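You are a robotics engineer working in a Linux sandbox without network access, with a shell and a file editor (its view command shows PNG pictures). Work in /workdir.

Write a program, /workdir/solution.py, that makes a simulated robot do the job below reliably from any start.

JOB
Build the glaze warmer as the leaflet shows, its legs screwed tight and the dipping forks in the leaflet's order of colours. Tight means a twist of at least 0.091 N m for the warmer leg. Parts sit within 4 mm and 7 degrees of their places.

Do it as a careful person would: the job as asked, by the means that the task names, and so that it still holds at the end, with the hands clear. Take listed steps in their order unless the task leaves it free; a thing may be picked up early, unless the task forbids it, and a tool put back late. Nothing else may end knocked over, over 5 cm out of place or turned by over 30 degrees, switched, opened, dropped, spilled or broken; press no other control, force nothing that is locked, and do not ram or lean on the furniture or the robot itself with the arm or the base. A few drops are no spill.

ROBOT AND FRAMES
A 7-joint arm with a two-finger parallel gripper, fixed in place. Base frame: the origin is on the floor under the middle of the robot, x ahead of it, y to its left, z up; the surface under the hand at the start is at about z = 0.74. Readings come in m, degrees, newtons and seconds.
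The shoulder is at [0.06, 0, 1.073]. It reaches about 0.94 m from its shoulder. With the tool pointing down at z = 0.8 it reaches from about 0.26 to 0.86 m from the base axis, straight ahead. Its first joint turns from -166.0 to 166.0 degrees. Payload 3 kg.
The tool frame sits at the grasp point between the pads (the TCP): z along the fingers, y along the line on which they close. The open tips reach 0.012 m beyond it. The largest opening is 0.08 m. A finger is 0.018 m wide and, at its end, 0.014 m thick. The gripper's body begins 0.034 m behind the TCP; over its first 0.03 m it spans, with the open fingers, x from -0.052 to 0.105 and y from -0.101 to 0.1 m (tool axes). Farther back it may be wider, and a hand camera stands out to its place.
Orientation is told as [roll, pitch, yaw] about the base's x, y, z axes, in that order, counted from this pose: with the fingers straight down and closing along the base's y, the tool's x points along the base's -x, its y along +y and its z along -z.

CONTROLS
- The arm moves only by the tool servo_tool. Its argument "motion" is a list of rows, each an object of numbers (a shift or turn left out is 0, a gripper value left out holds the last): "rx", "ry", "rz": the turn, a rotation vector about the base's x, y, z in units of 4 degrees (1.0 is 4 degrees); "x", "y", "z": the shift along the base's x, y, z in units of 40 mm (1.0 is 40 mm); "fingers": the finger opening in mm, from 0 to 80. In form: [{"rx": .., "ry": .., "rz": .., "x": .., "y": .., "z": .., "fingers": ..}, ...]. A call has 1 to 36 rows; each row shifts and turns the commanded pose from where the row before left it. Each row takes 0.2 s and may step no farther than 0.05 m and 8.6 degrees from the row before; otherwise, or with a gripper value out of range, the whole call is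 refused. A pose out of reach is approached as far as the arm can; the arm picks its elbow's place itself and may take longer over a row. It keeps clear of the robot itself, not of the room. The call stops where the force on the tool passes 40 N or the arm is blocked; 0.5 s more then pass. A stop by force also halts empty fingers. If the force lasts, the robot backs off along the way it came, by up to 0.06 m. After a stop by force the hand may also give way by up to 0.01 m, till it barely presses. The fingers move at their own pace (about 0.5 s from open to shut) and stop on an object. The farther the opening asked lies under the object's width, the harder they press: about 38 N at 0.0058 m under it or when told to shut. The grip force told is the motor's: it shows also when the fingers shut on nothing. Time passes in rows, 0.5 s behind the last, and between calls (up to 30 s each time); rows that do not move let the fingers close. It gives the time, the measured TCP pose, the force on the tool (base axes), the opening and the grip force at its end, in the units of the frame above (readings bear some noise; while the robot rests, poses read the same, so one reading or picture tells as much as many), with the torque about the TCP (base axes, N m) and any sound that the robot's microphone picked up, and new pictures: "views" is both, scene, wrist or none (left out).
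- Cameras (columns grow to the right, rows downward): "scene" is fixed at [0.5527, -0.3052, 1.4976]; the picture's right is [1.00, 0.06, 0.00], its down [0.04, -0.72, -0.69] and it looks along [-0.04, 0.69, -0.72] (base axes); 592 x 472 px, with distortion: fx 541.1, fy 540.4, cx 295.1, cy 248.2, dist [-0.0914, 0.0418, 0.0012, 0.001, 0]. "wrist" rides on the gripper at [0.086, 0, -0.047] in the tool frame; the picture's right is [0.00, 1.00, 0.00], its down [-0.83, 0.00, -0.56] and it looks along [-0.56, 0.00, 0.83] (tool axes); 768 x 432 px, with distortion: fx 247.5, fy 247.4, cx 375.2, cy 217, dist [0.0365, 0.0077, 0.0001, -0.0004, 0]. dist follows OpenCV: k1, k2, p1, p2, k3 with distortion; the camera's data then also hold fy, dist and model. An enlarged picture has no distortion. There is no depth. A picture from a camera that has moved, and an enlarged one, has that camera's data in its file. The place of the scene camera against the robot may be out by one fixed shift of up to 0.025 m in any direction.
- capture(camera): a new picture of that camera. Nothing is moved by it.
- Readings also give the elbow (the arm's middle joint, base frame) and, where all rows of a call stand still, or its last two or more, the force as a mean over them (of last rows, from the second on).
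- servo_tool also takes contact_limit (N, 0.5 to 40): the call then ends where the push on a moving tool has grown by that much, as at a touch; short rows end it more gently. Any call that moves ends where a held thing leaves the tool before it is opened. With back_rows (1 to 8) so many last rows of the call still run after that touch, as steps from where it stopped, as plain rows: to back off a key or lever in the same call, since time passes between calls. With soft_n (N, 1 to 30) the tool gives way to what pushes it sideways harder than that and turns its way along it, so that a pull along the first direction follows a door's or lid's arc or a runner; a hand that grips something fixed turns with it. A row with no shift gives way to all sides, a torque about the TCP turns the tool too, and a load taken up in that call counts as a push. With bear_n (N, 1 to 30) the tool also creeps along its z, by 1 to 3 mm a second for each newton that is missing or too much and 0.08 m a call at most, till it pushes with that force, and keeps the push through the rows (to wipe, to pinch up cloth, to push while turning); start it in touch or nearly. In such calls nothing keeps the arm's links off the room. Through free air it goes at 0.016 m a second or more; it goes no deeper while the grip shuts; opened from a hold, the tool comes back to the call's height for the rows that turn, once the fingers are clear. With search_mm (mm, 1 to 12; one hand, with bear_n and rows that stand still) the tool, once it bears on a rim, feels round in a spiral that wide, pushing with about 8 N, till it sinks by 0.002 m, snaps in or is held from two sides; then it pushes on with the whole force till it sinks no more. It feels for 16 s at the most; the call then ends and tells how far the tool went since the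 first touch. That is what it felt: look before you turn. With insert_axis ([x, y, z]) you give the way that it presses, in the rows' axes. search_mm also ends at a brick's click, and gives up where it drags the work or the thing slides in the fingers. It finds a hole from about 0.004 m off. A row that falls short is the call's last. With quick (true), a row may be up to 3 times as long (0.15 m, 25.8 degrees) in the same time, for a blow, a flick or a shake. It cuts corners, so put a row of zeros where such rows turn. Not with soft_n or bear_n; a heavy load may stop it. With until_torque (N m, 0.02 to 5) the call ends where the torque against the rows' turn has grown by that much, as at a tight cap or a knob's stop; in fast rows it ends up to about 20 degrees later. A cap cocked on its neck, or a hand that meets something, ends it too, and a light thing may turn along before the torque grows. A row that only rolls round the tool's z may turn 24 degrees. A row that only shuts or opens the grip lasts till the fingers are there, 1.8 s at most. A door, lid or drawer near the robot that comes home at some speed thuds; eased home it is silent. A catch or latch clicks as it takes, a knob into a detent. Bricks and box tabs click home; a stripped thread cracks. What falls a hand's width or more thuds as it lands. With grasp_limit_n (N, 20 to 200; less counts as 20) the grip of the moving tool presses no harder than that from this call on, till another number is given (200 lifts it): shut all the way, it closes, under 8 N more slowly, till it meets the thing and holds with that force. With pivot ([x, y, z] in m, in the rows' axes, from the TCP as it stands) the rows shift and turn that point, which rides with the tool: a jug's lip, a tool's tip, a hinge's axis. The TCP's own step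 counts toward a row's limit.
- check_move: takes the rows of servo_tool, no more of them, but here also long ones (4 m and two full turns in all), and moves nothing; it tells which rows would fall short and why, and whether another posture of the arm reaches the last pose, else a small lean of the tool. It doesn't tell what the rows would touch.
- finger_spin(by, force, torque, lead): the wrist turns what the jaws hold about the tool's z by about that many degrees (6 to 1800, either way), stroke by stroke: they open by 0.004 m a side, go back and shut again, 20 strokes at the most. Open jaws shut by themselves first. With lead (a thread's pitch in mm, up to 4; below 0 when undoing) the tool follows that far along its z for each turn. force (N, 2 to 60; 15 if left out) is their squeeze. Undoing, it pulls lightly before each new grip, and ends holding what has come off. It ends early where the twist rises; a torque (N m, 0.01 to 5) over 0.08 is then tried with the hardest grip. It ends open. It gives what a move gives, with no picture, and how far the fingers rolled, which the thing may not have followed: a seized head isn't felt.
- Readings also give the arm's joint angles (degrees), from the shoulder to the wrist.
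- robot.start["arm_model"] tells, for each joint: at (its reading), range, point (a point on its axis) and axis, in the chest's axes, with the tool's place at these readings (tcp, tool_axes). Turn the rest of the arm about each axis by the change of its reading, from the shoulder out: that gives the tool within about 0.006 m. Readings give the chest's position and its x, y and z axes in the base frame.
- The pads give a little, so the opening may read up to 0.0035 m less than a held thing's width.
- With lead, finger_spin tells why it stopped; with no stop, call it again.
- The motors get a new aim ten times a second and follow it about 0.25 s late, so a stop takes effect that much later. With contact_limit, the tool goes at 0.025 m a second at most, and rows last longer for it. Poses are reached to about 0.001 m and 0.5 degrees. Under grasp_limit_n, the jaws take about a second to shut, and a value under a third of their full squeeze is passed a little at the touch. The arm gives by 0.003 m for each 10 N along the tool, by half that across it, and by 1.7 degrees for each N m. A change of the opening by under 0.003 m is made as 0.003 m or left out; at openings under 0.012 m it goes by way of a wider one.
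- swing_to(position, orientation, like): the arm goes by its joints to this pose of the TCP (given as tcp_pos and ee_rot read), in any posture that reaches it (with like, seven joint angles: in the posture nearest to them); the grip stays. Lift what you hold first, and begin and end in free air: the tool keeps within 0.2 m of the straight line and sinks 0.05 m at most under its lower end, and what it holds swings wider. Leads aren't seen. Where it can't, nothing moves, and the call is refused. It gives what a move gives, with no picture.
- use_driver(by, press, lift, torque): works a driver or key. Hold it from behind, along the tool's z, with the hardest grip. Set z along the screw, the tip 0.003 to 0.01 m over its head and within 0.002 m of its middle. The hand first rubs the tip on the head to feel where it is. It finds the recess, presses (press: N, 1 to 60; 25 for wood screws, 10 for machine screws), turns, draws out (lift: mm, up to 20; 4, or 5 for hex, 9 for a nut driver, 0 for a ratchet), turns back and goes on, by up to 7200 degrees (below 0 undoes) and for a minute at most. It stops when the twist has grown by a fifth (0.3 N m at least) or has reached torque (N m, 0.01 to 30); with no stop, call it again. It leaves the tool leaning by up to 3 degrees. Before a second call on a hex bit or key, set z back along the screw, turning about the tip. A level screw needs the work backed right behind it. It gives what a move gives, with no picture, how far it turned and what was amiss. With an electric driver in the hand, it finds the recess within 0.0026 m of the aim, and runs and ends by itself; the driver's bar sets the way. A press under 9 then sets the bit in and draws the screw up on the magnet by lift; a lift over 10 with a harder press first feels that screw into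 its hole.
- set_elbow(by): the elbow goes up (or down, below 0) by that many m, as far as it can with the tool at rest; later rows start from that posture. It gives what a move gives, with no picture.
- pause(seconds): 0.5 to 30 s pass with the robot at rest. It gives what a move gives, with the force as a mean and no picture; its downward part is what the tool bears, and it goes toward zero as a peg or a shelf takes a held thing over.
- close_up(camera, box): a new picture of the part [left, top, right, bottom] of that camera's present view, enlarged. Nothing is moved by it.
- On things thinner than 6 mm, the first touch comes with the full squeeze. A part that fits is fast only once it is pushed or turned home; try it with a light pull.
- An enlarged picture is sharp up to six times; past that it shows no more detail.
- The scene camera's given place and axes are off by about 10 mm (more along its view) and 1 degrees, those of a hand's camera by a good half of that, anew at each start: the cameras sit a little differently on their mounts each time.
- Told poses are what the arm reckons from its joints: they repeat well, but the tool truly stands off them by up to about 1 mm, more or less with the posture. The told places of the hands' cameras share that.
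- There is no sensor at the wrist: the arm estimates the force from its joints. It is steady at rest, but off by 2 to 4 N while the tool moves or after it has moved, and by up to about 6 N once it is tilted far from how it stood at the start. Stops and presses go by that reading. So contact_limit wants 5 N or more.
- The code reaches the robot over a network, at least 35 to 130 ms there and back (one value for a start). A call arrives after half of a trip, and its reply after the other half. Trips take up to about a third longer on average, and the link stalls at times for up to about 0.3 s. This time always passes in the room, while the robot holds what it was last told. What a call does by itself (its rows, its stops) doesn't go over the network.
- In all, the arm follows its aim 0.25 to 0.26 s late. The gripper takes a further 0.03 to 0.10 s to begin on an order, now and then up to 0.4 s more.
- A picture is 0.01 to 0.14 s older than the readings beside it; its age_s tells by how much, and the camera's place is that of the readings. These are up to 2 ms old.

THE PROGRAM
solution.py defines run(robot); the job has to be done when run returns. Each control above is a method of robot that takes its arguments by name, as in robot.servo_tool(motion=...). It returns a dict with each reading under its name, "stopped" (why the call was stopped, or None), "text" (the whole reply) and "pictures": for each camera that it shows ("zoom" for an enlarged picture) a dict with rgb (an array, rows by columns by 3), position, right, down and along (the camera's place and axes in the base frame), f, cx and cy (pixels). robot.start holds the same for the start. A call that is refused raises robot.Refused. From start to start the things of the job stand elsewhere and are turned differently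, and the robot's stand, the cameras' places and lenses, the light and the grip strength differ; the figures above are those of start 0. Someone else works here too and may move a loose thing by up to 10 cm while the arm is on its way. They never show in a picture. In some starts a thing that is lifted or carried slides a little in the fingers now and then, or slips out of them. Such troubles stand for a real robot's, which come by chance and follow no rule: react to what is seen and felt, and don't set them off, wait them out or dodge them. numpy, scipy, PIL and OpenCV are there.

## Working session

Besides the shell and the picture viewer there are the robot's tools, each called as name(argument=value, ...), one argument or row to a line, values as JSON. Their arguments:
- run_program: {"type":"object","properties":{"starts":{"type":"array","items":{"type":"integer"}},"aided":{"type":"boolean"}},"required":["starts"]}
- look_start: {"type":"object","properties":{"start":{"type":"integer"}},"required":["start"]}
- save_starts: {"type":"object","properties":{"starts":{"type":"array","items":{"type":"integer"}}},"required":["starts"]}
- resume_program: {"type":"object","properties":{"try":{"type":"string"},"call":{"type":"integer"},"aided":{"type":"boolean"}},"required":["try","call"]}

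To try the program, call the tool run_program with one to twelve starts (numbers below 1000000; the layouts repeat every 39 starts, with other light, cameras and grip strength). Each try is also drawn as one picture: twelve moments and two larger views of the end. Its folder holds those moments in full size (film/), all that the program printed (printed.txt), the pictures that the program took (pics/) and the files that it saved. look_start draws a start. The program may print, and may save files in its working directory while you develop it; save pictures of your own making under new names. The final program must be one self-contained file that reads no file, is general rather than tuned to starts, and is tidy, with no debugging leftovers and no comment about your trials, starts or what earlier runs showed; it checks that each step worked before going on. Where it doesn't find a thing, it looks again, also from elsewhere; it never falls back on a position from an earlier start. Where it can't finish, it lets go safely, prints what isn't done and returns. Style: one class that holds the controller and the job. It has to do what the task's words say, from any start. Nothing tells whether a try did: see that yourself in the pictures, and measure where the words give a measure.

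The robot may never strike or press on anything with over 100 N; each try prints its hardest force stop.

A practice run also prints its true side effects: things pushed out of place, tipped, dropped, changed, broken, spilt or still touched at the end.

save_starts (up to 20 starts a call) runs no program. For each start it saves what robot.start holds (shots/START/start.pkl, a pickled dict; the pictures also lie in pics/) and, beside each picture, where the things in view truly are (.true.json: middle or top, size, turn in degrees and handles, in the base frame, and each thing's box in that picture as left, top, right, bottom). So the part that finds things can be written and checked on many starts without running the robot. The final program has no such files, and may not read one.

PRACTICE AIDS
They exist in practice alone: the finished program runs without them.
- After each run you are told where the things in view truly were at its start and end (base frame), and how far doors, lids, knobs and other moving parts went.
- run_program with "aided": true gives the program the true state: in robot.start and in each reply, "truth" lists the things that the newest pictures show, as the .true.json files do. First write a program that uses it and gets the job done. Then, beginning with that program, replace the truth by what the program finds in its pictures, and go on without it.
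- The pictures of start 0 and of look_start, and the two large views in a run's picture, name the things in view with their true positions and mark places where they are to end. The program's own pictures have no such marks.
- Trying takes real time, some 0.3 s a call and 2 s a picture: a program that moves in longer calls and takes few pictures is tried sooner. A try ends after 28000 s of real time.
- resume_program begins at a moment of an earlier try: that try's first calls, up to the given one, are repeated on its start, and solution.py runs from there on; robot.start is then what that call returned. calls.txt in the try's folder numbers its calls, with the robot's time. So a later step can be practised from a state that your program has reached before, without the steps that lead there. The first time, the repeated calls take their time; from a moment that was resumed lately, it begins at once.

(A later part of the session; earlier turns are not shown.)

```bash
cd /workdir; sed -n 1,300p dev/p3_move.py
```

```text
    # ---- Moving ----

    def note(self, reply):
        """Takes the readings of a reply, and tells why the call was stopped, if it was."""
        self.reply = reply
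        self.tool = frame(reply["tcp_pos"], tool_axes(*reply["ee_rot"][::-1]))
        self.opening = reply["gripper_width"]
        if self.held:
            self.held.pose = self.tool @ self.grip
        return reply.get("stopped")

    def follow(self, poses, opening=None, **options):
        """Takes the tool through the poses, one to a row, and tells why it stopped early, if it did."""
        rows = [row_between(a, b) for a, b in zip([self.tool] + poses, poses)]
        if opening is not None:
            rows[0]["fingers"] = opening / MM
        for first in range(0, len(rows), 36):
            stopped = self.note(self.robot.servo_tool(motion=rows[first:first + 36], **options))
            if self.held and self.opening < MM:
                thing, self.held = self.held, None
                self.lose(thing, "slipped out of the fingers")
            if stopped:
                return stopped
        return None

    def move(self, *goals, opening=None):
        """Goes through free air, straight from goal to goal."""
        poses = [self.tool]
        for goal in goals:
            if goal is goals[-1] or np.abs(goal - poses[-1]).max() > 0.002:
                poses += path(poses[-1], goal)
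        stopped = self.follow(poses[1:], opening)
        if stopped:
            raise RuntimeError(f"the arm was stopped: {stopped}")

    def feel_to(self, goal, force, stride):
        """Goes to the goal in short strides, and tells whether a touch ended that."""
        return bool(self.follow(path(self.tool, goal, stride, eased=False), contact_limit=force))

    def set_fingers(self, opening):
        self.note(self.robot.servo_tool(motion=[{"fingers": opening / MM}]))

    def obstacles(self, but=None):
        return np.vstack([np.zeros((0, 3))] + [carry(thing.pose, thing.kind.cloud) for thing in self.things
                                               if thing is not but and thing is not self.held])

    def clearance(self, tool, opening, points, load=False):
        """How far the hand stays from the points that it reaches down to (0.03 m at most).

        With load, the held thing counts too, and so does the height over lower points and the board.
        """
        parts = [(tool, np.vstack([HAND, finger_boxes(opening)]))]
        if slant_of(tool) > 20:
            parts.append((frame(wrist_of(tool), turn(bearing(tool[:3, 3]))), WRIST))
        if load and self.held:
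            parts.append((tool @ self.grip, self.held.kind.bounds))
        lowest = min(carry(pose, corners(boxes))[:, 2].min() for pose, boxes in parts)
        points = points[(points[:, 2] > lowest - (0.03 if load else 0.5 * MM)) & (apart(points, tool[:3, 3]) < 0.3)]
        room = min(box_distance(boxes, local(pose, points)).min(initial=0.03) for pose, boxes in parts)
        return min(room, lowest - self.board) if load or lowest < self.board + 0.002 else room

    def route(self, goal, opening=None):
        """The corners of a level way to over the goal that clears all in its path; a load is kept low."""
        points, opening = self.obstacles(), max(self.opening, opening or 0)
        ways, straight = [[self.tool, goal]], path(self.tool, goal, 0.012, eased=False)
        if max(map(stretch, straight)) > max(ARM_LENGTH - 0.01, stretch(self.tool), stretch(goal)) + MM:
            ways = [[self.tool, drawn_in(self.tool), drawn_in(goal), goal]]
        elif self.held:
            side = np.cross(UP, unit(goal[:3, 3] - self.tool[:3, 3]))
            bends = [shifted(straight[int(share * len(straight))], aside * side)
                     for aside in (0.035, -0.035, 0.07, -0.07, 0.11, -0.11) for share in (0.3, 0.55, 0.8)]
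            ways += [[self.tool, bend, goal] for bend in bends
                     if self.on_board(bend[:3, 3]) and stretch(bend) < ARM_LENGTH - 0.02]
        best, least = None, np.inf
        for way in ways:
            level = max(self.tool[2, 3], goal[2, 3])
            detour = 0.15 * sum(apart(a[:3, 3], b[:3, 3]) for a, b in zip(way, way[1:])) + 0.004 * len(way)
            for pose in way[:1] + [pose for a, b in zip(way, way[1:]) for pose in path(a, b, 0.012, eased=False)]:
                while level + detour < least and self.clearance(at_level(pose, level), opening, points, True) < 0.015:
                    level += 0.005
            if level + detour < least:
                best, least = [at_level(pose, level) for pose in way], level + detour
        return best

    def travel(self, goal, opening=None):
        route = self.route(goal, opening)
        if opening is not None and route[0][2, 3] > self.tool[2, 3] + MM:
            self.move(route[0])
        self.move(*route, goal, opening=opening)

    def look_at(self, point, distance, yaw=None, pitch=10):
        """Sets the hand camera on the point, as nearly from the given side as the arm can."""
        yaw, points = bearing(point) if yaw is None else yaw, self.obstacles()
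        for farther, lean, aside in product((0, 0.05, 0.1), range(0, 50, 10), (0, 20, -20)):
            axes = tool_axes(yaw + aside, pitch - lean)
            tool = frame(point - axes @ (CAMERA_PLACE + (distance + farther) * CAMERA_VIEW), axes)
            if reachable(tool) and stretch(tool) < ARM_LENGTH - 0.01 and self.clearance(tool, 0.08, points, True) > 0.02:
                return self.travel(tool, None if self.held else 0.08)
        raise RuntimeError("a place to look at is out of reach")

    # ---- Taking stock ----

    @property
    def middle(self):
        return carry(self.base.pose, MM * np.array([55.0, 0, 0]))

    @property
    def outward(self):
        """The heading across the base, away from the robot."""
        return bearing(self.middle) + wrap(2 * (yaw_of(self.base.pose) + 90 - bearing(self.middle))) / 2

    def on_board(self, place):
        return cv2.pointPolygonTest(self.floor, place[:2].tolist(), True) > 0.025

    def first_views(self):
        yield self.wide
        yield self.view(self.robot.start["pictures"]["scene"], on_hand=False)
        ahead = bearing(self.tool[:3, 3])
        for aside in (0, 30, -30, 60, -60, 90, -90):
            self.look_at(SHOULDER * [1, 1, 0] + 0.6 * heading(ahead + aside) + WORKTOP * UP, 0.42)
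            yield self.capture()

    def find_base(self):
        """Finds the base, and with its help the camera's place on the hand."""
        for view in self.first_views():
            pose = self.spot_base(view, (-0.9, -1), (1, 1), 0.004)
            if pose is None:
                continue
            self.base.pose = pose
            self.look_at(self.middle, 0.33, self.outward, 15)
            pose = self.spot_base(self.capture(), self.middle - 0.3, self.middle + 0.3, 0.002)
            if pose is None:
                continue
            self.base.pose, self.things, views = pose, [self.base], []
            for distance, aside, pitch in ((0.33, 0, 15), (0.28, 0, 30), (0.3, -80, 10), (0.3, 100, 10), (0.22, 0, -5)):
                self.look_at(self.middle, distance, self.outward + aside, pitch)
                views.append(self.close_up(carry(self.base.pose, self.base.kind.points), 0.02))
            if self.calibrate(views):
                return
            self.things, self.mount = [], np.eye(4)
        raise RuntimeError("the base was not found")

    def read_leaflet(self):
        """Reads the forks' order off the leaflet's plan."""
        for aside, back in ((0, 0), (0.1, 0.04), (-0.1, 0.04), (0.25, 0), (-0.25, 0)):
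            place = self.middle + aside * heading(self.outward - 90) - back * heading(self.outward) + 0.24 * UP
            self.travel(frame(place, tool_axes(self.outward, -25)), 0.08)
            view = self.capture()
            red = self.coloured(view.rgb, "red").astype(np.uint8)
            grey = cv2.blur(self.coloured(view.rgb, "grey").astype(np.float32), (51, 51))
            spots = [centre for centre, area in blobs(cv2.morphologyEx(red, cv2.MORPH_OPEN, np.ones((7, 7))), 80)]
            for centre in sorted(spots, key=lambda centre: -grey[int(centre[1]), int(centre[0])])[:4]:
                plan = self.read_plan(self.enlarge(centre - [80, 40], centre + [80, 40]))
                if plan:
                    self.fork_order = plan[0]
                    self.things.append(self.thing("leaflet", plan[1]))
                    return
        raise RuntimeError("the leaflet could not be read")

    def look_round(self):
        """Sets of views: of the place where a part was lost, then of the whole board."""
        if self.lost_at is not None:
            views = []
            for aside, radius in ((0, 0.13), (70, 0.15), (-60, 0.25)):
                self.look_at(self.lost_at, 0.2 + radius, bearing(self.lost_at) + aside)
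                views.append(self.close_up(self.lost_at + radius * circle(12)))
                yield views
        for places, aside in (((-0.28, 0, 0.28), 0), ((0.42, 0.14, -0.14, -0.42), 20), ((-0.35, -0.1, 0.1, 0.35), -30)):
            views = []
            for along in places:
                place = self.middle + along * heading(self.outward - 90) + 0.11 * heading(self.outward)
                self.look_at(place, 0.37, self.outward + aside, 0)
                views.append(self.enlarge((115, 5), (635, 297)))
            yield views

    def missing(self):
        return {name: count - len(self.named(name)) for name, count in PARTS.items() if len(self.named(name)) < count}

    def survey(self):
        """Finds the parts that aren't accounted for."""
        rounds = self.look_round()
        while self.missing():
            views = next(rounds, None)
            if views is None:
                raise RuntimeError("not found: " + ", ".join(self.missing()))
            for name, count in self.missing().items():
                rod = KINDS[name].slim and self.floor is not None
                poses = self.detect_rod(views, name) if rod else self.detect(views, name, count)
                self.things += [self.thing(name, pose) for pose in poses]

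    def note_racks(self):
        """Adds the racks that the parts stand in, and the stretch of board that all of them span."""
        for rack, names in (("leg rack", ["leg"]), ("fork rack", [colour + " fork" for colour in FORK_COLOURS])):
            row = np.array([thing.pose[:3, 3] for name in names for thing in self.named(name)])
            x, y, _ = np.linalg.svd(row - row.mean(0))[2][0]
            pose = frame(row.mean(0), turn(np.degrees(np.arctan2(y, x))))
            self.things.append(self.thing(rack, at_level(pose, self.board)))
        self.things.append(self.thing("plate rest", at_level(self.named("plate")[0].pose, self.board)))
        self.floor = cv2.convexHull(np.float32([point[:2] for thing in self.things if thing.name != "leaflet"
                                                for point in ([thing.pose[:3, 3]] if len(thing.kind.tubes)
                                                              else carry(thing.pose, corners(thing.kind.boxes)))]))

    def lose(self, thing, how):
        """Strikes a part off the stock, so that it is looked for again, and breaks off the work."""
        self.lost_at = at_level(thing.pose, self.board)[:3, 3]
        self.things = [other for other in self.things if other is not thing]
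        raise RuntimeError(f"the {thing.name} {how}")

    def track_base(self):
        """Finds the base again, with all that it bears, within 0.12 m of where it was."""
        base, span = self.base, steps(-0.12, 0.12, 0.006)
        for aside in (0, 40, -40):
            self.look_at(self.middle, 0.38, self.outward + aside)
            view, pose = self.close_up(self.middle + 0.2 * circle(12)), base.pose
            for _ in range(2):
                pose, share = self.settle([view], base, self.settle([view], base, pose, 0.012)[0], 0.003)
                if share > 0.6:
                    return self.shift(base, at_level(pose, base.pose[2, 3]))
                turned = [base.pose @ frame([0, 0, 0], turn(angle)) for angle in range(-30, 31, 3)]
                pose = self.best_of([view], base, base.pose, [
                    self.best_of([view], base, pose, [shifted(pose, [x, y, 0]) for x in span for y in span], 0.003)
                    for pose in turned], 0.003)
        raise RuntimeError("the base was not found again")

    # ---- Choosing a grasp ----

    def effort(self, tool, opening, points):
        """How awkward the pose is for the arm; infinite where it can't be taken."""
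        room = self.clearance(tool, opening, points) if reachable(tool) else 0.0
        if room < 0.002:
            return np.inf
        aside = abs(angles_of(tool)[0] - bearing(tool[:3, 3]))
        return 30 * max(0.0, 1 - room / 0.014) ** 2 + 300 * max(0.0, stretch(tool) - 0.69) + aside / 45

    def plan(self, thing, seats, leans, ways=grasps):
        """The hold and the one of the seats that suit both taking the thing and setting it; or None."""
        points, best, least = self.obstacles(but=thing), None, np.inf
        for lean in (side * lean for lean in leans for side in ((-1, 1) if lean else (1,))):
            odd = 0.6 * abs(abs(lean) - leans[0])
            holds = ways(thing.kind, lean) if odd < least else []
            taking = [odd + self.effort(thing.pose @ held.reach, jaws(held, 5), points) for held in holds]
            for index in np.argsort(taking)[:150 // len(seats)]:
                held = holds[index]
                for seat in seats if taking[index] < least else ():
                    total = taking[index] + self.effort(seat @ held.shut, jaws(held, 3), points)
                    if total < least:
                        best, least = (held, seat), total
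        return best

    def free_spot(self, thing, *needs):
        """An empty place on the board near the thing, with room for one hold of each of the needs."""
        points, kind, best, least = self.obstacles(but=thing), thing.kind, None, np.inf
        grid = floor_grid(self.floor[:, 0].min(0), self.floor[:, 0].max(0), 0.012).reshape(-1, 3) + self.board * UP
        ground = points * [1, 1, 0] + (self.board + 0.007) * UP
        for place in grid[np.argsort(apart(grid, thing.pose[:3, 3]))]:
            way = (15 if kind.slim else 40) * apart(place, thing.pose[:3, 3])
            if way > least:
                break
            if apart(place, SHOULDER) > 0.76 or not self.on_board(place):
                continue
            poses = [frame(place, thing.pose[:3, :3])]
            if kind.slim:
                middle = frame(MM * np.array([kind.width / 2, 0, -np.mean(kind.body)]))
                poses = [laid(place, -heading(bearing(place) + aside)) @ middle for aside in (0, -30, -60, -90, 180)]
            for pose in poses:
                room = box_distance(kind.bounds, local(pose, ground)).min()
                cost = way + 300 * max(0.0, 0.035 - room) if room > 0.012 else np.inf
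                for holds in needs:
                    if cost < least:
                        cost += min(self.effort(pose @ held.reach, jaws(held, 5), points) for held in holds)
                if cost < least:
                    best, least = pose, cost
        return best

    # ---- Taking and setting ----

    def take(self, thing, held, seat):
        """Grips the thing and lifts it to carry it to the seat; False if it lies otherwise than was planned for."""
        kind, planned = thing.kind, thing.pose
        for _ in range(4):
            self.travel(at_level(thing.pose @ held.reach, top_of(thing) + 0.04), jaws(held, 5))
            sweep = np.hypot(*kind.cloud[:, :2].T).max() * circle(12) + kind.top * UP
            view = self.close_up(carry(thing.pose, np.vstack([kind.cloud, sweep])))
            pose, share = (self.settle_rod if fallen(thing.pose) else self.settle)([view], thing, thing.pose, 0.008)
            if share < 0.6:
                self.lose(thing, "is not where it was")
            off, thing.pose, thing.home = misfit(kind, pose, thing.pose), pose, pose
            if misfit(kind, pose, planned) > 0.012:
                return False
            if off < 0.005:
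                break
        tool = thing.pose @ held.reach
        self.move(at_level(tool, top_of(thing) + 0.022))
        if not self.feel_to(tool, 8, 0.004) and held.raised:
            self.feel_to(shifted(tool, -held.raised * thing.pose[:3, 0]), 6, 0.001)
        if self.tool[2, 3] > tool[2, 3] + 0.003:
            self.things = [other for other in self.things if other.seat or other.kind.slim or other.name not in PARTS]
            self.lose(thing, "could not be reached for something in the way")
        self.set_fingers(0)
```

```bash
cd /workdir; sed -n 301,600p dev/p3_move.py; cat dev/p4_dev.py
```

```text
        if not max(MM, held.width - 0.004) < self.opening < held.width + 0.004:
            self.lose(thing, "was missed by the fingers")
        self.held, self.hold, self.grip = thing, held, np.linalg.inv(held.shut)
        self.grip[[0, 2], 3] += local(self.tool, tool[:3, 3])[[0, 2]]
        self.follow(path(self.tool, shifted(self.tool, 0.012 * UP), 0.004))
        self.move(self.route(self.over(seat))[0])
        self.see_grip(self.close_up(self.reach_of_held()))
        if local(thing.pose, self.tool[:3, 3])[2] - held.shut[2, 3] > kind.slack * MM:
            raise RuntimeError(f"the {thing.name} slid too far in the fingers")
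        return True

    def over(self, seat):
        """The tool's pose that holds the held thing a little over the mouth of this seat."""
        return shifted(seat @ np.linalg.inv(self.grip), (self.held.kind.entry * MM + 0.016) * UP)

    def reach_of_held(self):
        """Points that span the held thing, also if it has slid."""
        points = carry(self.held.pose, self.held.kind.points)
        return np.vstack([points, points - self.held.kind.slack * MM * UP])

    def see_grip(self, view):
        """Measures how the held thing sits in the fingers, be it slid or tipped."""
        def best(pose, *ranges):
            held = np.linalg.inv(pads) @ pose
            return self.best_of([view], thing, pose, [
                shifted(pads @ frame([x * MM, y * MM, 0], turn(0, tip)) @ held, -sunk * MM * UP)
                for x, y, sunk, tip in product(*ranges)], 0.5 * MM)

        thing, kind, pads = self.held, self.held.kind, self.tool @ frame(PAD_MIDDLE * UP)
        grooved = kind.slim and not self.hold.raised
        across = [0] if grooved else steps(-2, 2, 1)
        slid = best(thing.pose, across, steps(-3, 3, 0.75), steps(-4, kind.top / MM - kind.tips, 0.8), [0])
        tipped = best(slid, across, [0], steps(-6, 6, 0.8), steps(-15, 15, 1.5))
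        fits = []
        for pose, play, doubt in ((thing.pose, 0.3, 0), (slid, 0.3, 0.02), (tipped, 2, 0.12 if grooved else 0.04)):
            spread = (0.7 if grooved else 1.5, 1.0, 1.5, play, play if grooved else 3, 0 if kind.round else 2)
            pose, share = self.refine([view], thing, pose, spread, pads)
            fits.append((share - doubt, pose))
        share, thing.pose = max(fits, key=lambda fit: fit[0])
        self.grip = np.linalg.inv(self.tool) @ thing.pose
        return share

    def see_support(self, view, support, place):
        """Measures where the thing stands that takes a part at this place, if the view shows enough of it."""
        if self.visible(view, support, support.pose).sum() < 30:
            return support.pose
        pivot, pose = frame(carry(support.pose, place[:3, 3])), support.pose
        spread = (1.5, 1.5, 0.7, 0.2, 0.2, 0 if support.kind.round else 0.5)
        for _ in range(2):
            pose, share = self.refine([view], support, pose, spread, pivot, windows=(2.5, 1.5, 1.0, 0.7, 0.5))
            if share > 0.7:
                self.shift(support, levelled(pose, support.pose[2, 3]))
                return pose
            pose = self.settle([view], support, support.pose, 0.005)[0]
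        raise RuntimeError(f"the {support.name} is not where it was")

    def shift(self, thing, pose):
        """Notes a thing's new pose, and that of all that sits on it."""
        change, thing.pose = pose @ np.linalg.inv(thing.pose), pose
        for other in self.things:
            if other.seat and other.seat[0] is thing:
                self.shift(other, change @ other.pose)

    def line_up(self, support, place):
        """Brings the held thing over its seat, and gives the tool's pose that seats it."""
        thing, seat = self.held, support.pose @ place
        self.travel(self.over(seat))
        for _ in range(4):
            mouth = seat[:3, 3] + thing.kind.entry * MM * UP + 0.03 * circle(8)
            view = self.close_up(np.vstack([self.reach_of_held(), mouth]))
            self.see_grip(view)
            seat = self.see_support(view, support, place) @ place
            goal = self.over(frame(seat[:3, 3], (support.pose @ place)[:3, :3]))
            if thing.kind.slim and slant_of(goal) < 1.5:
                plumb = frame(goal[:3, 3], tool_axes(angles_of(goal)[0]))
                goal = shifted(plumb, ((goal - plumb) @ self.grip)[:3, 3])
            askew = np.linalg.norm(angles_of(goal) - angles_of(self.tool))
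            if askew < 0.8 and apart(goal[:3, 3], self.tool[:3, 3]) < 0.002:
                break
            self.move(goal)
        return shifted(self.tool, seat[:3, 3] - thing.pose[:3, 3])

    def let_go(self, thing):
        self.held = None
        self.set_fingers(jaws(self.hold, 3))
        self.move(at_level(self.tool, top_of(thing) + 0.04))

    def set_down(self, pose):
        thing = self.held
        if fallen(pose):
            self.feel_to(shifted(self.line_up(self.ground, pose), -0.002 * UP), 6, 0.003)
        else:
            self.insert(self.ground, pose)
        thing.pose = pose
        self.let_go(thing)

    def free_hand(self):
        """Puts back what is held, else lowers it till it rests, and draws the hand back."""
        try:
            if self.held:
                self.set_down(self.held.home)
        except (RuntimeError, self.robot.Refused):
            if self.held:
                self.feel_to(shifted(self.tool, (self.board - self.held.pose[2, 3]) * UP), 6, 0.004)
        self.held = None
        self.set_fingers(min(0.08, self.opening + 0.008))
        self.move(at_level(self.tool, max(self.tool[2, 3], self.board + 0.2)))

    def insert(self, support, place):
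        """Lowers the held thing into its seat."""
        entry = self.held.kind.entry * MM
        short = min(0.002, entry / 2)
        for _ in range(4):
            goal = self.line_up(support, place)
            if not self.feel_to(shifted(goal, (entry + 0.003) * UP), 7, 0.004):
                self.feel_to(shifted(goal, -0.002 * UP), 7, 0.0015)
            if self.tool[2, 3] > goal[2, 3] + short:
                self.follow([self.tool] * 2, bear_n=8, search_mm=3, insert_axis=[0, 0, -1])
            if self.tool[2, 3] < goal[2, 3] + short:
                return
        raise RuntimeError(f"the {self.held.name} did not go into its seat")

    def free_sweep(self, leg, seat):
        """The tool's pose from which to turn a leg at this seat, and the angle of a stroke."""
        place = carry(seat, grasps(leg.kind, 0)[0].shut[:3, 3])
        yaws, points = bearing(place) + np.arange(-70, 171, 10), self.obstacles(but=leg)
        free = [self.clearance(frame(place, tool_axes(yaw)), 0.026, points) > 0.004 for yaw in yaws]
        sweeps = [(yaws[last], 10 * (last - first)) for last in range(len(yaws))
                  for first in range(max(0, last - 15), last) if all(free[first:last + 1])]
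        if not sweeps:
            raise RuntimeError("there is no room to turn the leg")
        start, stroke = max(sweeps, key=lambda sweep: (sweep[1], -abs(sweep[0] - angles_of(self.tool)[0])))
        return frame(place, tool_axes(start)), stroke

    def screw_tight(self, leg):
        """Turns a leg that stands in its hole, stroke by stroke, till it is tight."""
        start, stroke = self.free_sweep(leg, leg.pose)
        if np.linalg.norm(start[:3, 3] - self.tool[:3, 3]) > 0.006 or slant_of(self.tool) > 1.5:
            self.set_fingers(0.026)
            self.travel(shifted(start, 0.045 * UP))
            if self.feel_to(shifted(start, 0.002 * UP), 8, 0.004):
                raise RuntimeError("the fingers met something on their way to the leg")
        for turned in range(0, 360 * (THREAD_TURNS + 2), stroke):
            torque = TIGHT * (1.5 if turned < 360 * (THREAD_TURNS + 1) else 1.15)
            stopped = self.note(self.robot.finger_spin(by=stroke, force=15, torque=torque, lead=THREAD_PITCH))
            if stopped:
                leg.tight = "torque" in stopped
                break
            self.move(frame(self.tool[:3, 3], start[:3, :3]))
        self.let_go(leg)
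        if not leg.tight:
            raise RuntimeError("the leg did not come tight")

    def plan_nearer(self, thing):
        """A plan to move a thing that stands too far out or too hemmed in to an open place; or None."""
        spot, leans = self.free_spot(thing, grasps(thing.kind, 0)[::3]), (0, 5, 10, 15, 20, 25, 30)
        seats = [] if spot is None else all_turns(spot) if thing.kind.round else [spot]
        return seats and (self.plan(thing, seats, leans) or self.plan(thing, seats, leans, pinches))

    def plan_relaying(self, thing, seats):
        """A plan to lay a fallen rod where a hold that suits one of the seats can take it; or None."""
        kind, points = thing.kind, self.obstacles(but=thing)
        holds = [held for lean in (45, 50, 55, 40) for held in slants(kind, -lean)[::-1]
                 if any(self.effort(seat @ held.shut, jaws(held, 3), points) < 15 for seat in seats)]
        spot = self.free_spot(thing, holds[:4], slants(kind, 90)[2:3] + slants(kind, -90)[2:3]) if holds else None
        plans = (self.plan(thing, [spot], (90, 75, 105, 60, 120, 45, 135), partial(slants, skew=skew))
                 for skew in (0, 15, -15, 30, -30, 45, -45, 60, -60) if spot is not None)
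        return next(filter(None, plans), None)

    # ---- The job ----

    def put_in(self, thing, support, place):
        """Sets a loose part at that place of the support, or first where it is to be had; False if neither can be."""
        loosed = support.pose @ shifted(place, thing.kind.drop * MM * UP)
        seats = all_turns(loosed) if thing.kind.round else [loosed]
        if fallen(thing.pose):
            plan = self.plan(thing, seats, (45, 40, 50, 35, 55, 25, 15), slants)
        else:
            plan = self.plan(thing, seats, (0,) if thing.kind.slim else (0, 5, 10, 15))
        if not plan:
            plan = self.plan_relaying(thing, seats) if fallen(thing.pose) else self.plan_nearer(thing)
            if plan and self.take(thing, *plan):
                self.set_down(plan[1])
            return bool(plan)
        held, seat = plan
        if thing.name == "leg" and not fallen(thing.pose):
            start, _ = self.free_sweep(thing, loosed)
            seat = frame(loosed[:3, 3], (start @ np.linalg.inv(held.shut))[:3, :3])
        if self.take(thing, held, seat):
            self.insert(support, np.linalg.inv(support.pose) @ seat)
            self.held, thing.pose, thing.seat = None, support.pose @ place, (support, place)
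            if thing.name != "leg":
                self.let_go(thing)
        return True

    def advance(self, name, support, place):
        """Does the next thing toward seating a part of that name, and tells whether it is seen to sit there."""
        self.survey()
        for thing in self.named(name):
            if thing.seat and thing.seat[1] is place:
                if name == "leg" and not thing.tight:
                    self.screw_tight(thing)
                self.confirm(thing)
                return True
        loose = sorted((thing for thing in self.named(name) if not thing.seat),
                       key=lambda thing: (not fallen(thing.pose), apart(thing.pose[:3, 3], self.middle)))
        if not any(self.put_in(thing, support, place) for thing in loose):
            raise RuntimeError(f"the {name} can't be reached")
        return False

    def fit(self, name, support, place):
        """Works till a part of that name is seen to sit at that place of the support."""
        troubles, upset = 0, False
        for _ in range(20):
            try:
                if upset:
                    self.free_hand()
                    self.track_base()
                    upset = False
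                if self.advance(name, support, place):
                    return
            except (RuntimeError, self.robot.Refused) as trouble:
                troubles, upset = troubles + 1, True
                if troubles > 6:
                    raise
                print(f"Trying again, as {trouble}.")
        raise RuntimeError(f"the {name} is not in its place")

    def confirm(self, thing):
        """Checks that the part sits in its seat, from more sides if the first view leaves a doubt."""
        kind, seen = thing.kind, None
        for aside in (None, 0, 70, -70):
            if aside is not None:
                self.look_at(thing.pose[:3, 3], 0.16 + kind.top, self.outward + aside)
            view = self.close_up(carry(thing.pose, kind.cloud))
            for pose in (thing.pose, None):
                pose = self.settle([view], thing, thing.pose, 0.01)[0] if pose is None else pose
                pose, share = self.refine([view], thing, pose, (2, 2, 1, 2, 2, 0 if kind.round else 3),
                                          windows=(3, 2, 1.2, 0.7, 0.5))
                if share > 0.65:
                    if misfit(kind, pose, thing.pose) < 0.004:
                        return
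                    seen = pose
        if thing.tight:
            raise RuntimeError("the leg does not stand true")
        if seen is None:
            self.lose(thing, "is not seen in its seat")
        thing.pose, thing.seat = seen, None
        raise RuntimeError(f"the {thing.name} sits askew")

    def steps(self):
        """The leaflet's steps: each part, what takes it, and its place on that."""
        rack = local(self.base.pose, self.named("leg rack")[0].pose[:3, 3])[:2] / MM
        steps = [("leg", "base", x, y, -6) for x, y in sorted(LEG_HOLES, key=lambda hole: -apart(hole, rack))]
        steps += [("holder", "base", 0, 0, -RECESS), ("tealight", "holder", 0, 0, HOLDER_FLOOR),
                  ("screen", "holder", 0, 0, RECESS), ("plate", "base", 0, 0, PLATE_TOP)]
        steps += [("cup", "base", x, y, -RECESS) for x, y in CUP_HOLES]
        steps += [("pot", "plate", 0, 0, -14), ("lid", "pot", 0, 0, 44)]
        steps += [(colour + " fork", "plate", x, y, -55) for colour, (x, y) in zip(self.fork_order, FORK_HOLES)]
        return [(name, support, frame(MM * np.array(place, float))) for name, support, *place in steps]

    def build(self):
        left = ["all of the job"]
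        try:
            self.find_base()
            self.read_leaflet()
            self.survey()
            self.note_racks()
            steps = self.steps()
            for index, (name, support, place) in enumerate(steps):
                left = [step[0] for step in steps[index:]]
                self.fit(name, self.named(support)[0], place)
            left = ["the last check"]
            self.look_at(self.middle + 0.08 * UP, 0.24, self.outward + 90)
            for name, support, place in steps:
                if name not in ("leg", "holder", "tealight", "screen"):
                    self.fit(name, self.named(support)[0], place)
            print("The glaze warmer is built.")
        except (RuntimeError, self.robot.Refused) as trouble:
            print(f"Stopped, as {trouble}. Not done: {', '.join(left)}.")
        try:
            self.free_hand()
        except (RuntimeError, self.robot.Refused) as trouble:
            print(f"The hand could not be drawn back, as {trouble}.")



def run(robot):
    GlazeWarmer(robot).build()


# ==== development hooks ====
import time as _time, os as _os, pickle as _pickle, traceback as _tb
np.set_printoptions(suppress=True, precision=2, linewidth=200)
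_T0 = _time.time()
_out = print
def print(*a):
    with open('log.txt', 'a') as f: _out(*a, file=f)
def _p(pose): return f"{np.round(pose[:3,3]*1000,1)} yaw {yaw_of(pose):.1f} lean {lean_of(pose):.1f}"
class _Spy:
    def __init__(s, robot): s.r = robot; s.start = robot.start; s.Refused = robot.Refused; s.n = 0; s.pics = 0
    def __getattr__(s, name):
        f = getattr(s.r, name)
        def call(**kw):
            r = f(**kw); s.n += 1; s.pics += name in ('capture', 'close_up')
            k = {a: b for a, b in kw.items() if a != 'motion'}
            if 'tcp_pos' in r:
                print(f"   #{s.n} t{r['clock']:.0f} {name} {len(kw.get('motion', []))} {k} -> {np.array(r['tcp_pos'])*1000} {r['ee_rot']} F{r['force']} T{r['torque']} w{r['gripper_width']*1000:.1f}" + (f" STOP {r['stopped']}" if r['stopped'] else ''))
                if name != 'servo_tool' or 'search_mm' in kw or 'sound' in r['text'].lower():
                    print('      TEXT', ' | '.join(l for l in r['text'].splitlines() if not l.startswith(('clock','tcp_pos','ee_rot','force:','torque:','gripper_w','finger_force','joint','elbow','chest','truth'))))
            else: print(f"   #{s.n} {name} {k}")
            return r
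        return call
def _hook(name, before=None, after=None):
    f = getattr(GlazeWarmer, name)
    def g(self, *a, **k):
        if before:
            t = before(self, *a, **k)
            if t: print(t)
        r = f(self, *a, **k)
        if after: print(after(self, r, *a, **k))
        return r
    setattr(GlazeWarmer, name, g)
def _draw(self, view, pairs, tag):
    im = view.rgb[..., ::-1].copy()
    for thing, pose in pairs:
        pts = outline(thing.kind, pose, view.pose[:3, 3])[0][self.visible(view, thing, pose)]
        for u in project(view, pts): cv2.circle(im, (int(u[0]*16), int(u[1]*16)), 16, (0, 255, 0), -1, cv2.LINE_AA, 4)
    cv2.imwrite(f"o{self.robot.n:03d}_{tag}.jpg", im)
_SN = []
def _snap(s, tag, thing):
    ix = lambda t: next((i for i, o in enumerate(s.things) if o is t), None)
    _SN.append(dict(tag=tag, call=s.robot.n, pic=s.robot.pics, mount=s.mount, slate=s.slate, tool=s.tool, opening=s.opening, thing=ix(thing), held=ix(s.held), grip=s.grip, hold=s.hold,
                    things=[(t.name, t.pose.copy(), t.seat and (ix(t.seat[0]), t.seat[1])) for t in s.things], floor=getattr(s, 'floor', None)))
    _pickle.dump(_SN, open('snaps.pkl', 'wb'))
def _sup(s, r, view, support, place):
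    _draw(s, view, [(s.held, s.held.pose), (support, r)], s.held.name.replace(' ', '_'))
    return f"  support {support.name} n {s.visible(view, support, r).sum()} share {s.refine([view], support, r, (.1,.1,.1,0,0,0), windows=(.5,))[1]:.2f} shift {(carry(r, place[:3,3])-carry(s._old, place[:3,3]))*1000} dyaw {wrap(yaw_of(r)-yaw_of(s._old)):.2f}; held-seat {(s.held.pose[:3,3]-carry(r, place[:3,3]))*1000} lean {lean_of(s.held.pose):.2f}"
_EV = []
def _ev(s, t):
    _EV.append(f"#{s.robot.n} {t}"); return '!!' + t
_hook('calibrate', after=lambda s, r, v: f"CAL {r} mount {s.mount[:3,3]*1000} {Rotation.from_matrix(s.mount[:3,:3]).as_rotvec(degrees=True)} base {_p(s.base.pose)} slate {s.slate}")
_hook('read_leaflet', after=lambda s, r: f"ORDER {s.fork_order} {_p(s.named('leaflet')[0].pose)}")
_hook('note_racks', after=lambda s, r: 'SURVEY ' + '; '.join(f"{t.name} {np.round(t.pose[:2,3]*1000)}" for t in s.things))
_hook('detect', before=lambda s, v, n, c: s.floor is not None and (_snap(s, 'detect', None) or ''), after=lambda s, r, v, n, c: f"  detect {n} {[_p(p) for p in r]}")
_hook('detect_rod', before=lambda s, v, n: _snap(s, 'detect', None) or '', after=lambda s, r, v, n: f"  detect_rod {n} {[_p(p) for p in r]}")
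_hook('free_spot', after=lambda s, r, t, *n: f"  spot {r is not None and _p(r)}")
_hook('settle_rod', after=lambda s, r, v, t, p, w: f"  settle_rod {len(v)} share {r[1]:.2f} misfit {misfit(t.kind, r[0], p)*1000:.1f} {_p(r[0])}")
_hook('fit', before=lambda s, n, *a: f"FIT {n} real {_time.time()-_T0:.0f}s")
_hook('plan', after=lambda s, r, t, seat, *l: f"  plan {t.name} " + (f"pick {angles_of(t.pose@r[0].reach)} put {angles_of(r[1]@r[0].shut)} at z {r[0].shut[2,3]*1000:.0f}" if r else 'None'))
_hook('take', before=lambda s, t, g, seat: f"  take {t.name} at {_p(t.pose)}", after=lambda s, r, t, g, seat: f"  took {r}")
_hook('lose', before=lambda s, t, how: _ev(s, f"{t.name} {how} (lift {(t.pose[2,3]-t.home[2,3])*1000:.0f} way {apart(t.pose[:3,3],t.home[:3,3])*1000:.0f})"))
_hook('plan_nearer', before=lambda s, t: f"!!bring_near {t.name} from {_p(t.pose)}")
_hook('plan_relaying', before=lambda s, t, x: _snap(s, 'relay', t) or _ev(s, 'relay'))
_hook('track_base', before=lambda s: f"!!track_base from {_p(s.base.pose)}", after=lambda s, r: f"!!base {_p(s.base.pose)}")
def _g0(s, v): _snap(s, 'grip', s.held); s._g = s.grip.copy(); return ''
def _g1(s, r, v):
    d = (s.grip[:3,3] - s._g[:3,3]) * 1000; a = np.degrees(Rotation.from_matrix(s.grip[:3,:3] @ s._g[:3,:3].T).as_rotvec()); t = s.held
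    if np.abs(d).max() > 3.2 or r < 0.7 or np.abs(a).max() > 2.5:
        _draw(s, v, [(t, t.pose)], 'slid'); print(_ev(s, f"{t.name} slid {np.round(d)} {np.round(a)} sh{r:.2f} lift {(t.pose[2,3]-t.home[2,3])*1000:.0f} way {apart(t.pose[:3,3],t.home[:3,3])*1000:.0f}"))
    return f"  grip share {r:.2f} {s.grip[:3,3]*1000} axis {np.degrees(s.grip[:2,2])}"
_hook('see_grip', before=_g0, after=_g1)
_hook('see_support', before=lambda s, v, sup, pl: setattr(s, '_old', sup.pose) or '', after=_sup)
_hook('line_up', after=lambda s, r, *a: f"  goal {r[:3,3]*1000}")
_refine = GlazeWarmer.refine
def _r(s, views, t, pose, spread, pivot=None, windows=(1.5, 1.0, 0.7, 0.5)):
    r = _refine(s, views, t, pose, spread, pivot, windows)
    if spread[:5] == (2, 2, 1, 2, 2):
        _snap(s, 'confirm', t); print(f"  CONFIRM {t.name} share {r[1]:.2f} off {(r[0][:3,3]-t.pose[:3,3])*1000} lean {lean_of(r[0]):.1f} dyaw {wrap(yaw_of(r[0])-yaw_of(t.pose)):.1f} misfit {misfit(t.kind, r[0], t.pose)*1000:.1f}")
        if r[1] <= .65 or misfit(t.kind, r[0], t.pose) >= .004: _draw(s, views[0], [(t, r[0])], 'doubt'); _ev(s, f"doubt {t.name} {r[1]:.2f} {misfit(t.kind, r[0], t.pose)*1000:.0f}")
    return r
GlazeWarmer.refine = _r
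_settle = GlazeWarmer.settle
def _s(self, views, thing, pose, within, depths=(0,)):
    if any(thing is t for t in self.things) and thing.name != 'base': _snap(self, 'settle', thing)
    r = _settle(self, views, thing, pose, within, depths)
    if any(thing is t for t in self.things) and thing.name != 'base': print(f"  settle {thing.name} share {r[1]:.2f} shift {(r[0][:3,3]-pose[:3,3])*1000}")
    return r
GlazeWarmer.settle = _s
_follow = GlazeWarmer.follow
def _f(s, poses, opening=None, **o):
    if 'search_mm' in o: _ev(s, 'search ' + s.held.name)
    return _follow(s, poses, opening, **o)
GlazeWarmer.follow = _f
_log = print
def print(*a):
    _log(*a)
    if str(a[0]).startswith(('Trying', 'Stopped', 'The hand')) and not (_EV and a[0][21:40] in _EV[-1]) and 'DROP' not in a[0]: _EV.append(a[0].replace('Trying again, as the', '>'))
_run = run
def run(robot):
    try: _run(_Spy(robot))
    except Exception as e: print(_tb.format_exc()[-1500:]); _out('EXC', repr(e))
    robot.capture(camera='wrist'); robot.capture(camera='scene')
    print(f"END real {_time.time()-_T0:.0f}s"); _out(' | '.join(_EV)[:900]); print('EVENTS', ' | '.join(_EV))
```

```bash
cd /workdir; cat dev/lg.sh; ls runs | tail -30; ls runs/025_start47 | head -20; grep -n "!!\|Trying\|Stopped\|FIT\|plan \|spot" runs/025_start47/log.txt | cut -c1-200 | tail -50
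```

```text
#!/bin/bash
# lg.sh dir [from-pattern] : condensed log
grep -v '^   #.*close_up' /workdir/runs/$1/log.txt | sed -n "/${2:-FIT leg}/,\$p" | grep -v '#.* {} ->.*w[0-9.]*$' | grep -v "TEXT mean force.*strokes: 1$" | sed 's/STOP stopped in row \([0-9]*\): the force on the tool changed.*/TOUCH\1/; s/ T\[[^]]*\]//; s/servo_tool/sv/; s/contact_limit/cl/; s/  */ /g' | grep -v 'finger_spin.*w[0-9.]*$' | cut -c1-${3:-200}
020_start37
020_start5
020_start9
021_start15
021_start16
021_start17
021_start18
021_start19
021_start20
021_start21
021_start22
021_start23
021_start25
021_start26
021_start27
022_start1
022_start20
022_start5
022_start9
023_start0
023_start5
024_start1
024_start20
024_start26
025_start1
025_start41
025_start43
025_start47
025_start50
025_start52
calls.txt
film
film.png
log.txt
o056_leg.jpg
o058_leg.jpg
o076_leg.jpg
o078_leg.jpg
o132_leg.jpg
o137_leg.jpg
o142_leg.jpg
o147_leg.jpg
o152_leg.jpg
o154_leg.jpg
o173_leg.jpg
o175_leg.jpg
o177_leg.jpg
o179_leg.jpg
pics
printed.txt
41:FIT leg real 72s
42:  plan leg pick [110.   0.   0.] put [46.56  0.    0.  ] at z 52
56:!!leg DROP (lift 22 way 68)
57:Trying again, as the leg DROP.
60:!!track_base from [420.9 392.6 764.6] yaw -43.4 lean 0.0
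64:!!base [420.9 392.1 764.6] yaw -43.5 lean 0.0
74:  plan leg None
75:!!relay
76:  spot [534.1 483.  756.6] yaw -26.6 lean 90.0
77:  plan leg pick [157.21  -6.59   0.  ] put [-41.21   0.    -0.  ] at z 24
104:  plan leg pick [138.79  45.     0.  ] put [166.52 -45.     0.  ] at z 46
164:FIT leg real 247s
165:  plan leg pick [110.   0.   0.] put [46.53  0.    0.  ] at z 52
179:!!leg DROP (lift 22 way 161)
180:Trying again, as the leg DROP.
183:!!track_base from [420.6 391.8 764.6] yaw -43.5 lean 0.0
187:!!base [420.4 390.6 764.6] yaw -43.7 lean 0.0
197:  plan leg pick [-36.21  29.83  -0.  ] put [ 46.26 -55.     0.  ] at z 56
248:Trying again, as the leg did not go into its seat.
263:!!track_base from [421.  391.5 764.6] yaw -43.6 lean 0.0
267:!!base [420.7 390.6 764.6] yaw -43.8 lean 0.0
268:  plan leg pick [-36.15  29.65  -0.  ] put [ 46.22 -55.     0.  ] at z 56
311:Trying again, as the leg did not come tight.
314:!!track_base from [420.8 391.5 764.6] yaw -43.7 lean 0.0
318:!!base [420.3 390.6 764.6] yaw -43.8 lean 0.0
326:Trying again, as the leg did not come tight.
329:!!track_base from [420.3 390.6 764.6] yaw -43.8 lean 0.0
333:!!base [420.5 390.3 764.6] yaw -43.8 lean 0.0
341:Trying again, as the leg did not come tight.
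344:!!track_base from [420.5 390.3 764.6] yaw -43.8 lean 0.0
348:!!base [420.3 390.4 764.6] yaw -43.7 lean 0.0
356:Trying again, as the leg did not come tight.
359:!!track_base from [420.3 390.4 764.6] yaw -43.7 lean 0.0
363:!!base [420.5 390.5 764.6] yaw -43.8 lean 0.0
371:Stopped, as the leg did not come tight. Not done: leg, leg, leg, holder, tealight, screen, plate, cup, cup, pot, lid, blue fork, green fork, yellow fork, pink fork.
375:EVENTS #34 leg DROP (lift 22 way 68) | #44 relay | #110 leg DROP (lift 22 way 161) | #134 search leg | #139 search leg | #144 search leg | #149 search leg | > leg did not go into its seat. | #182 
```

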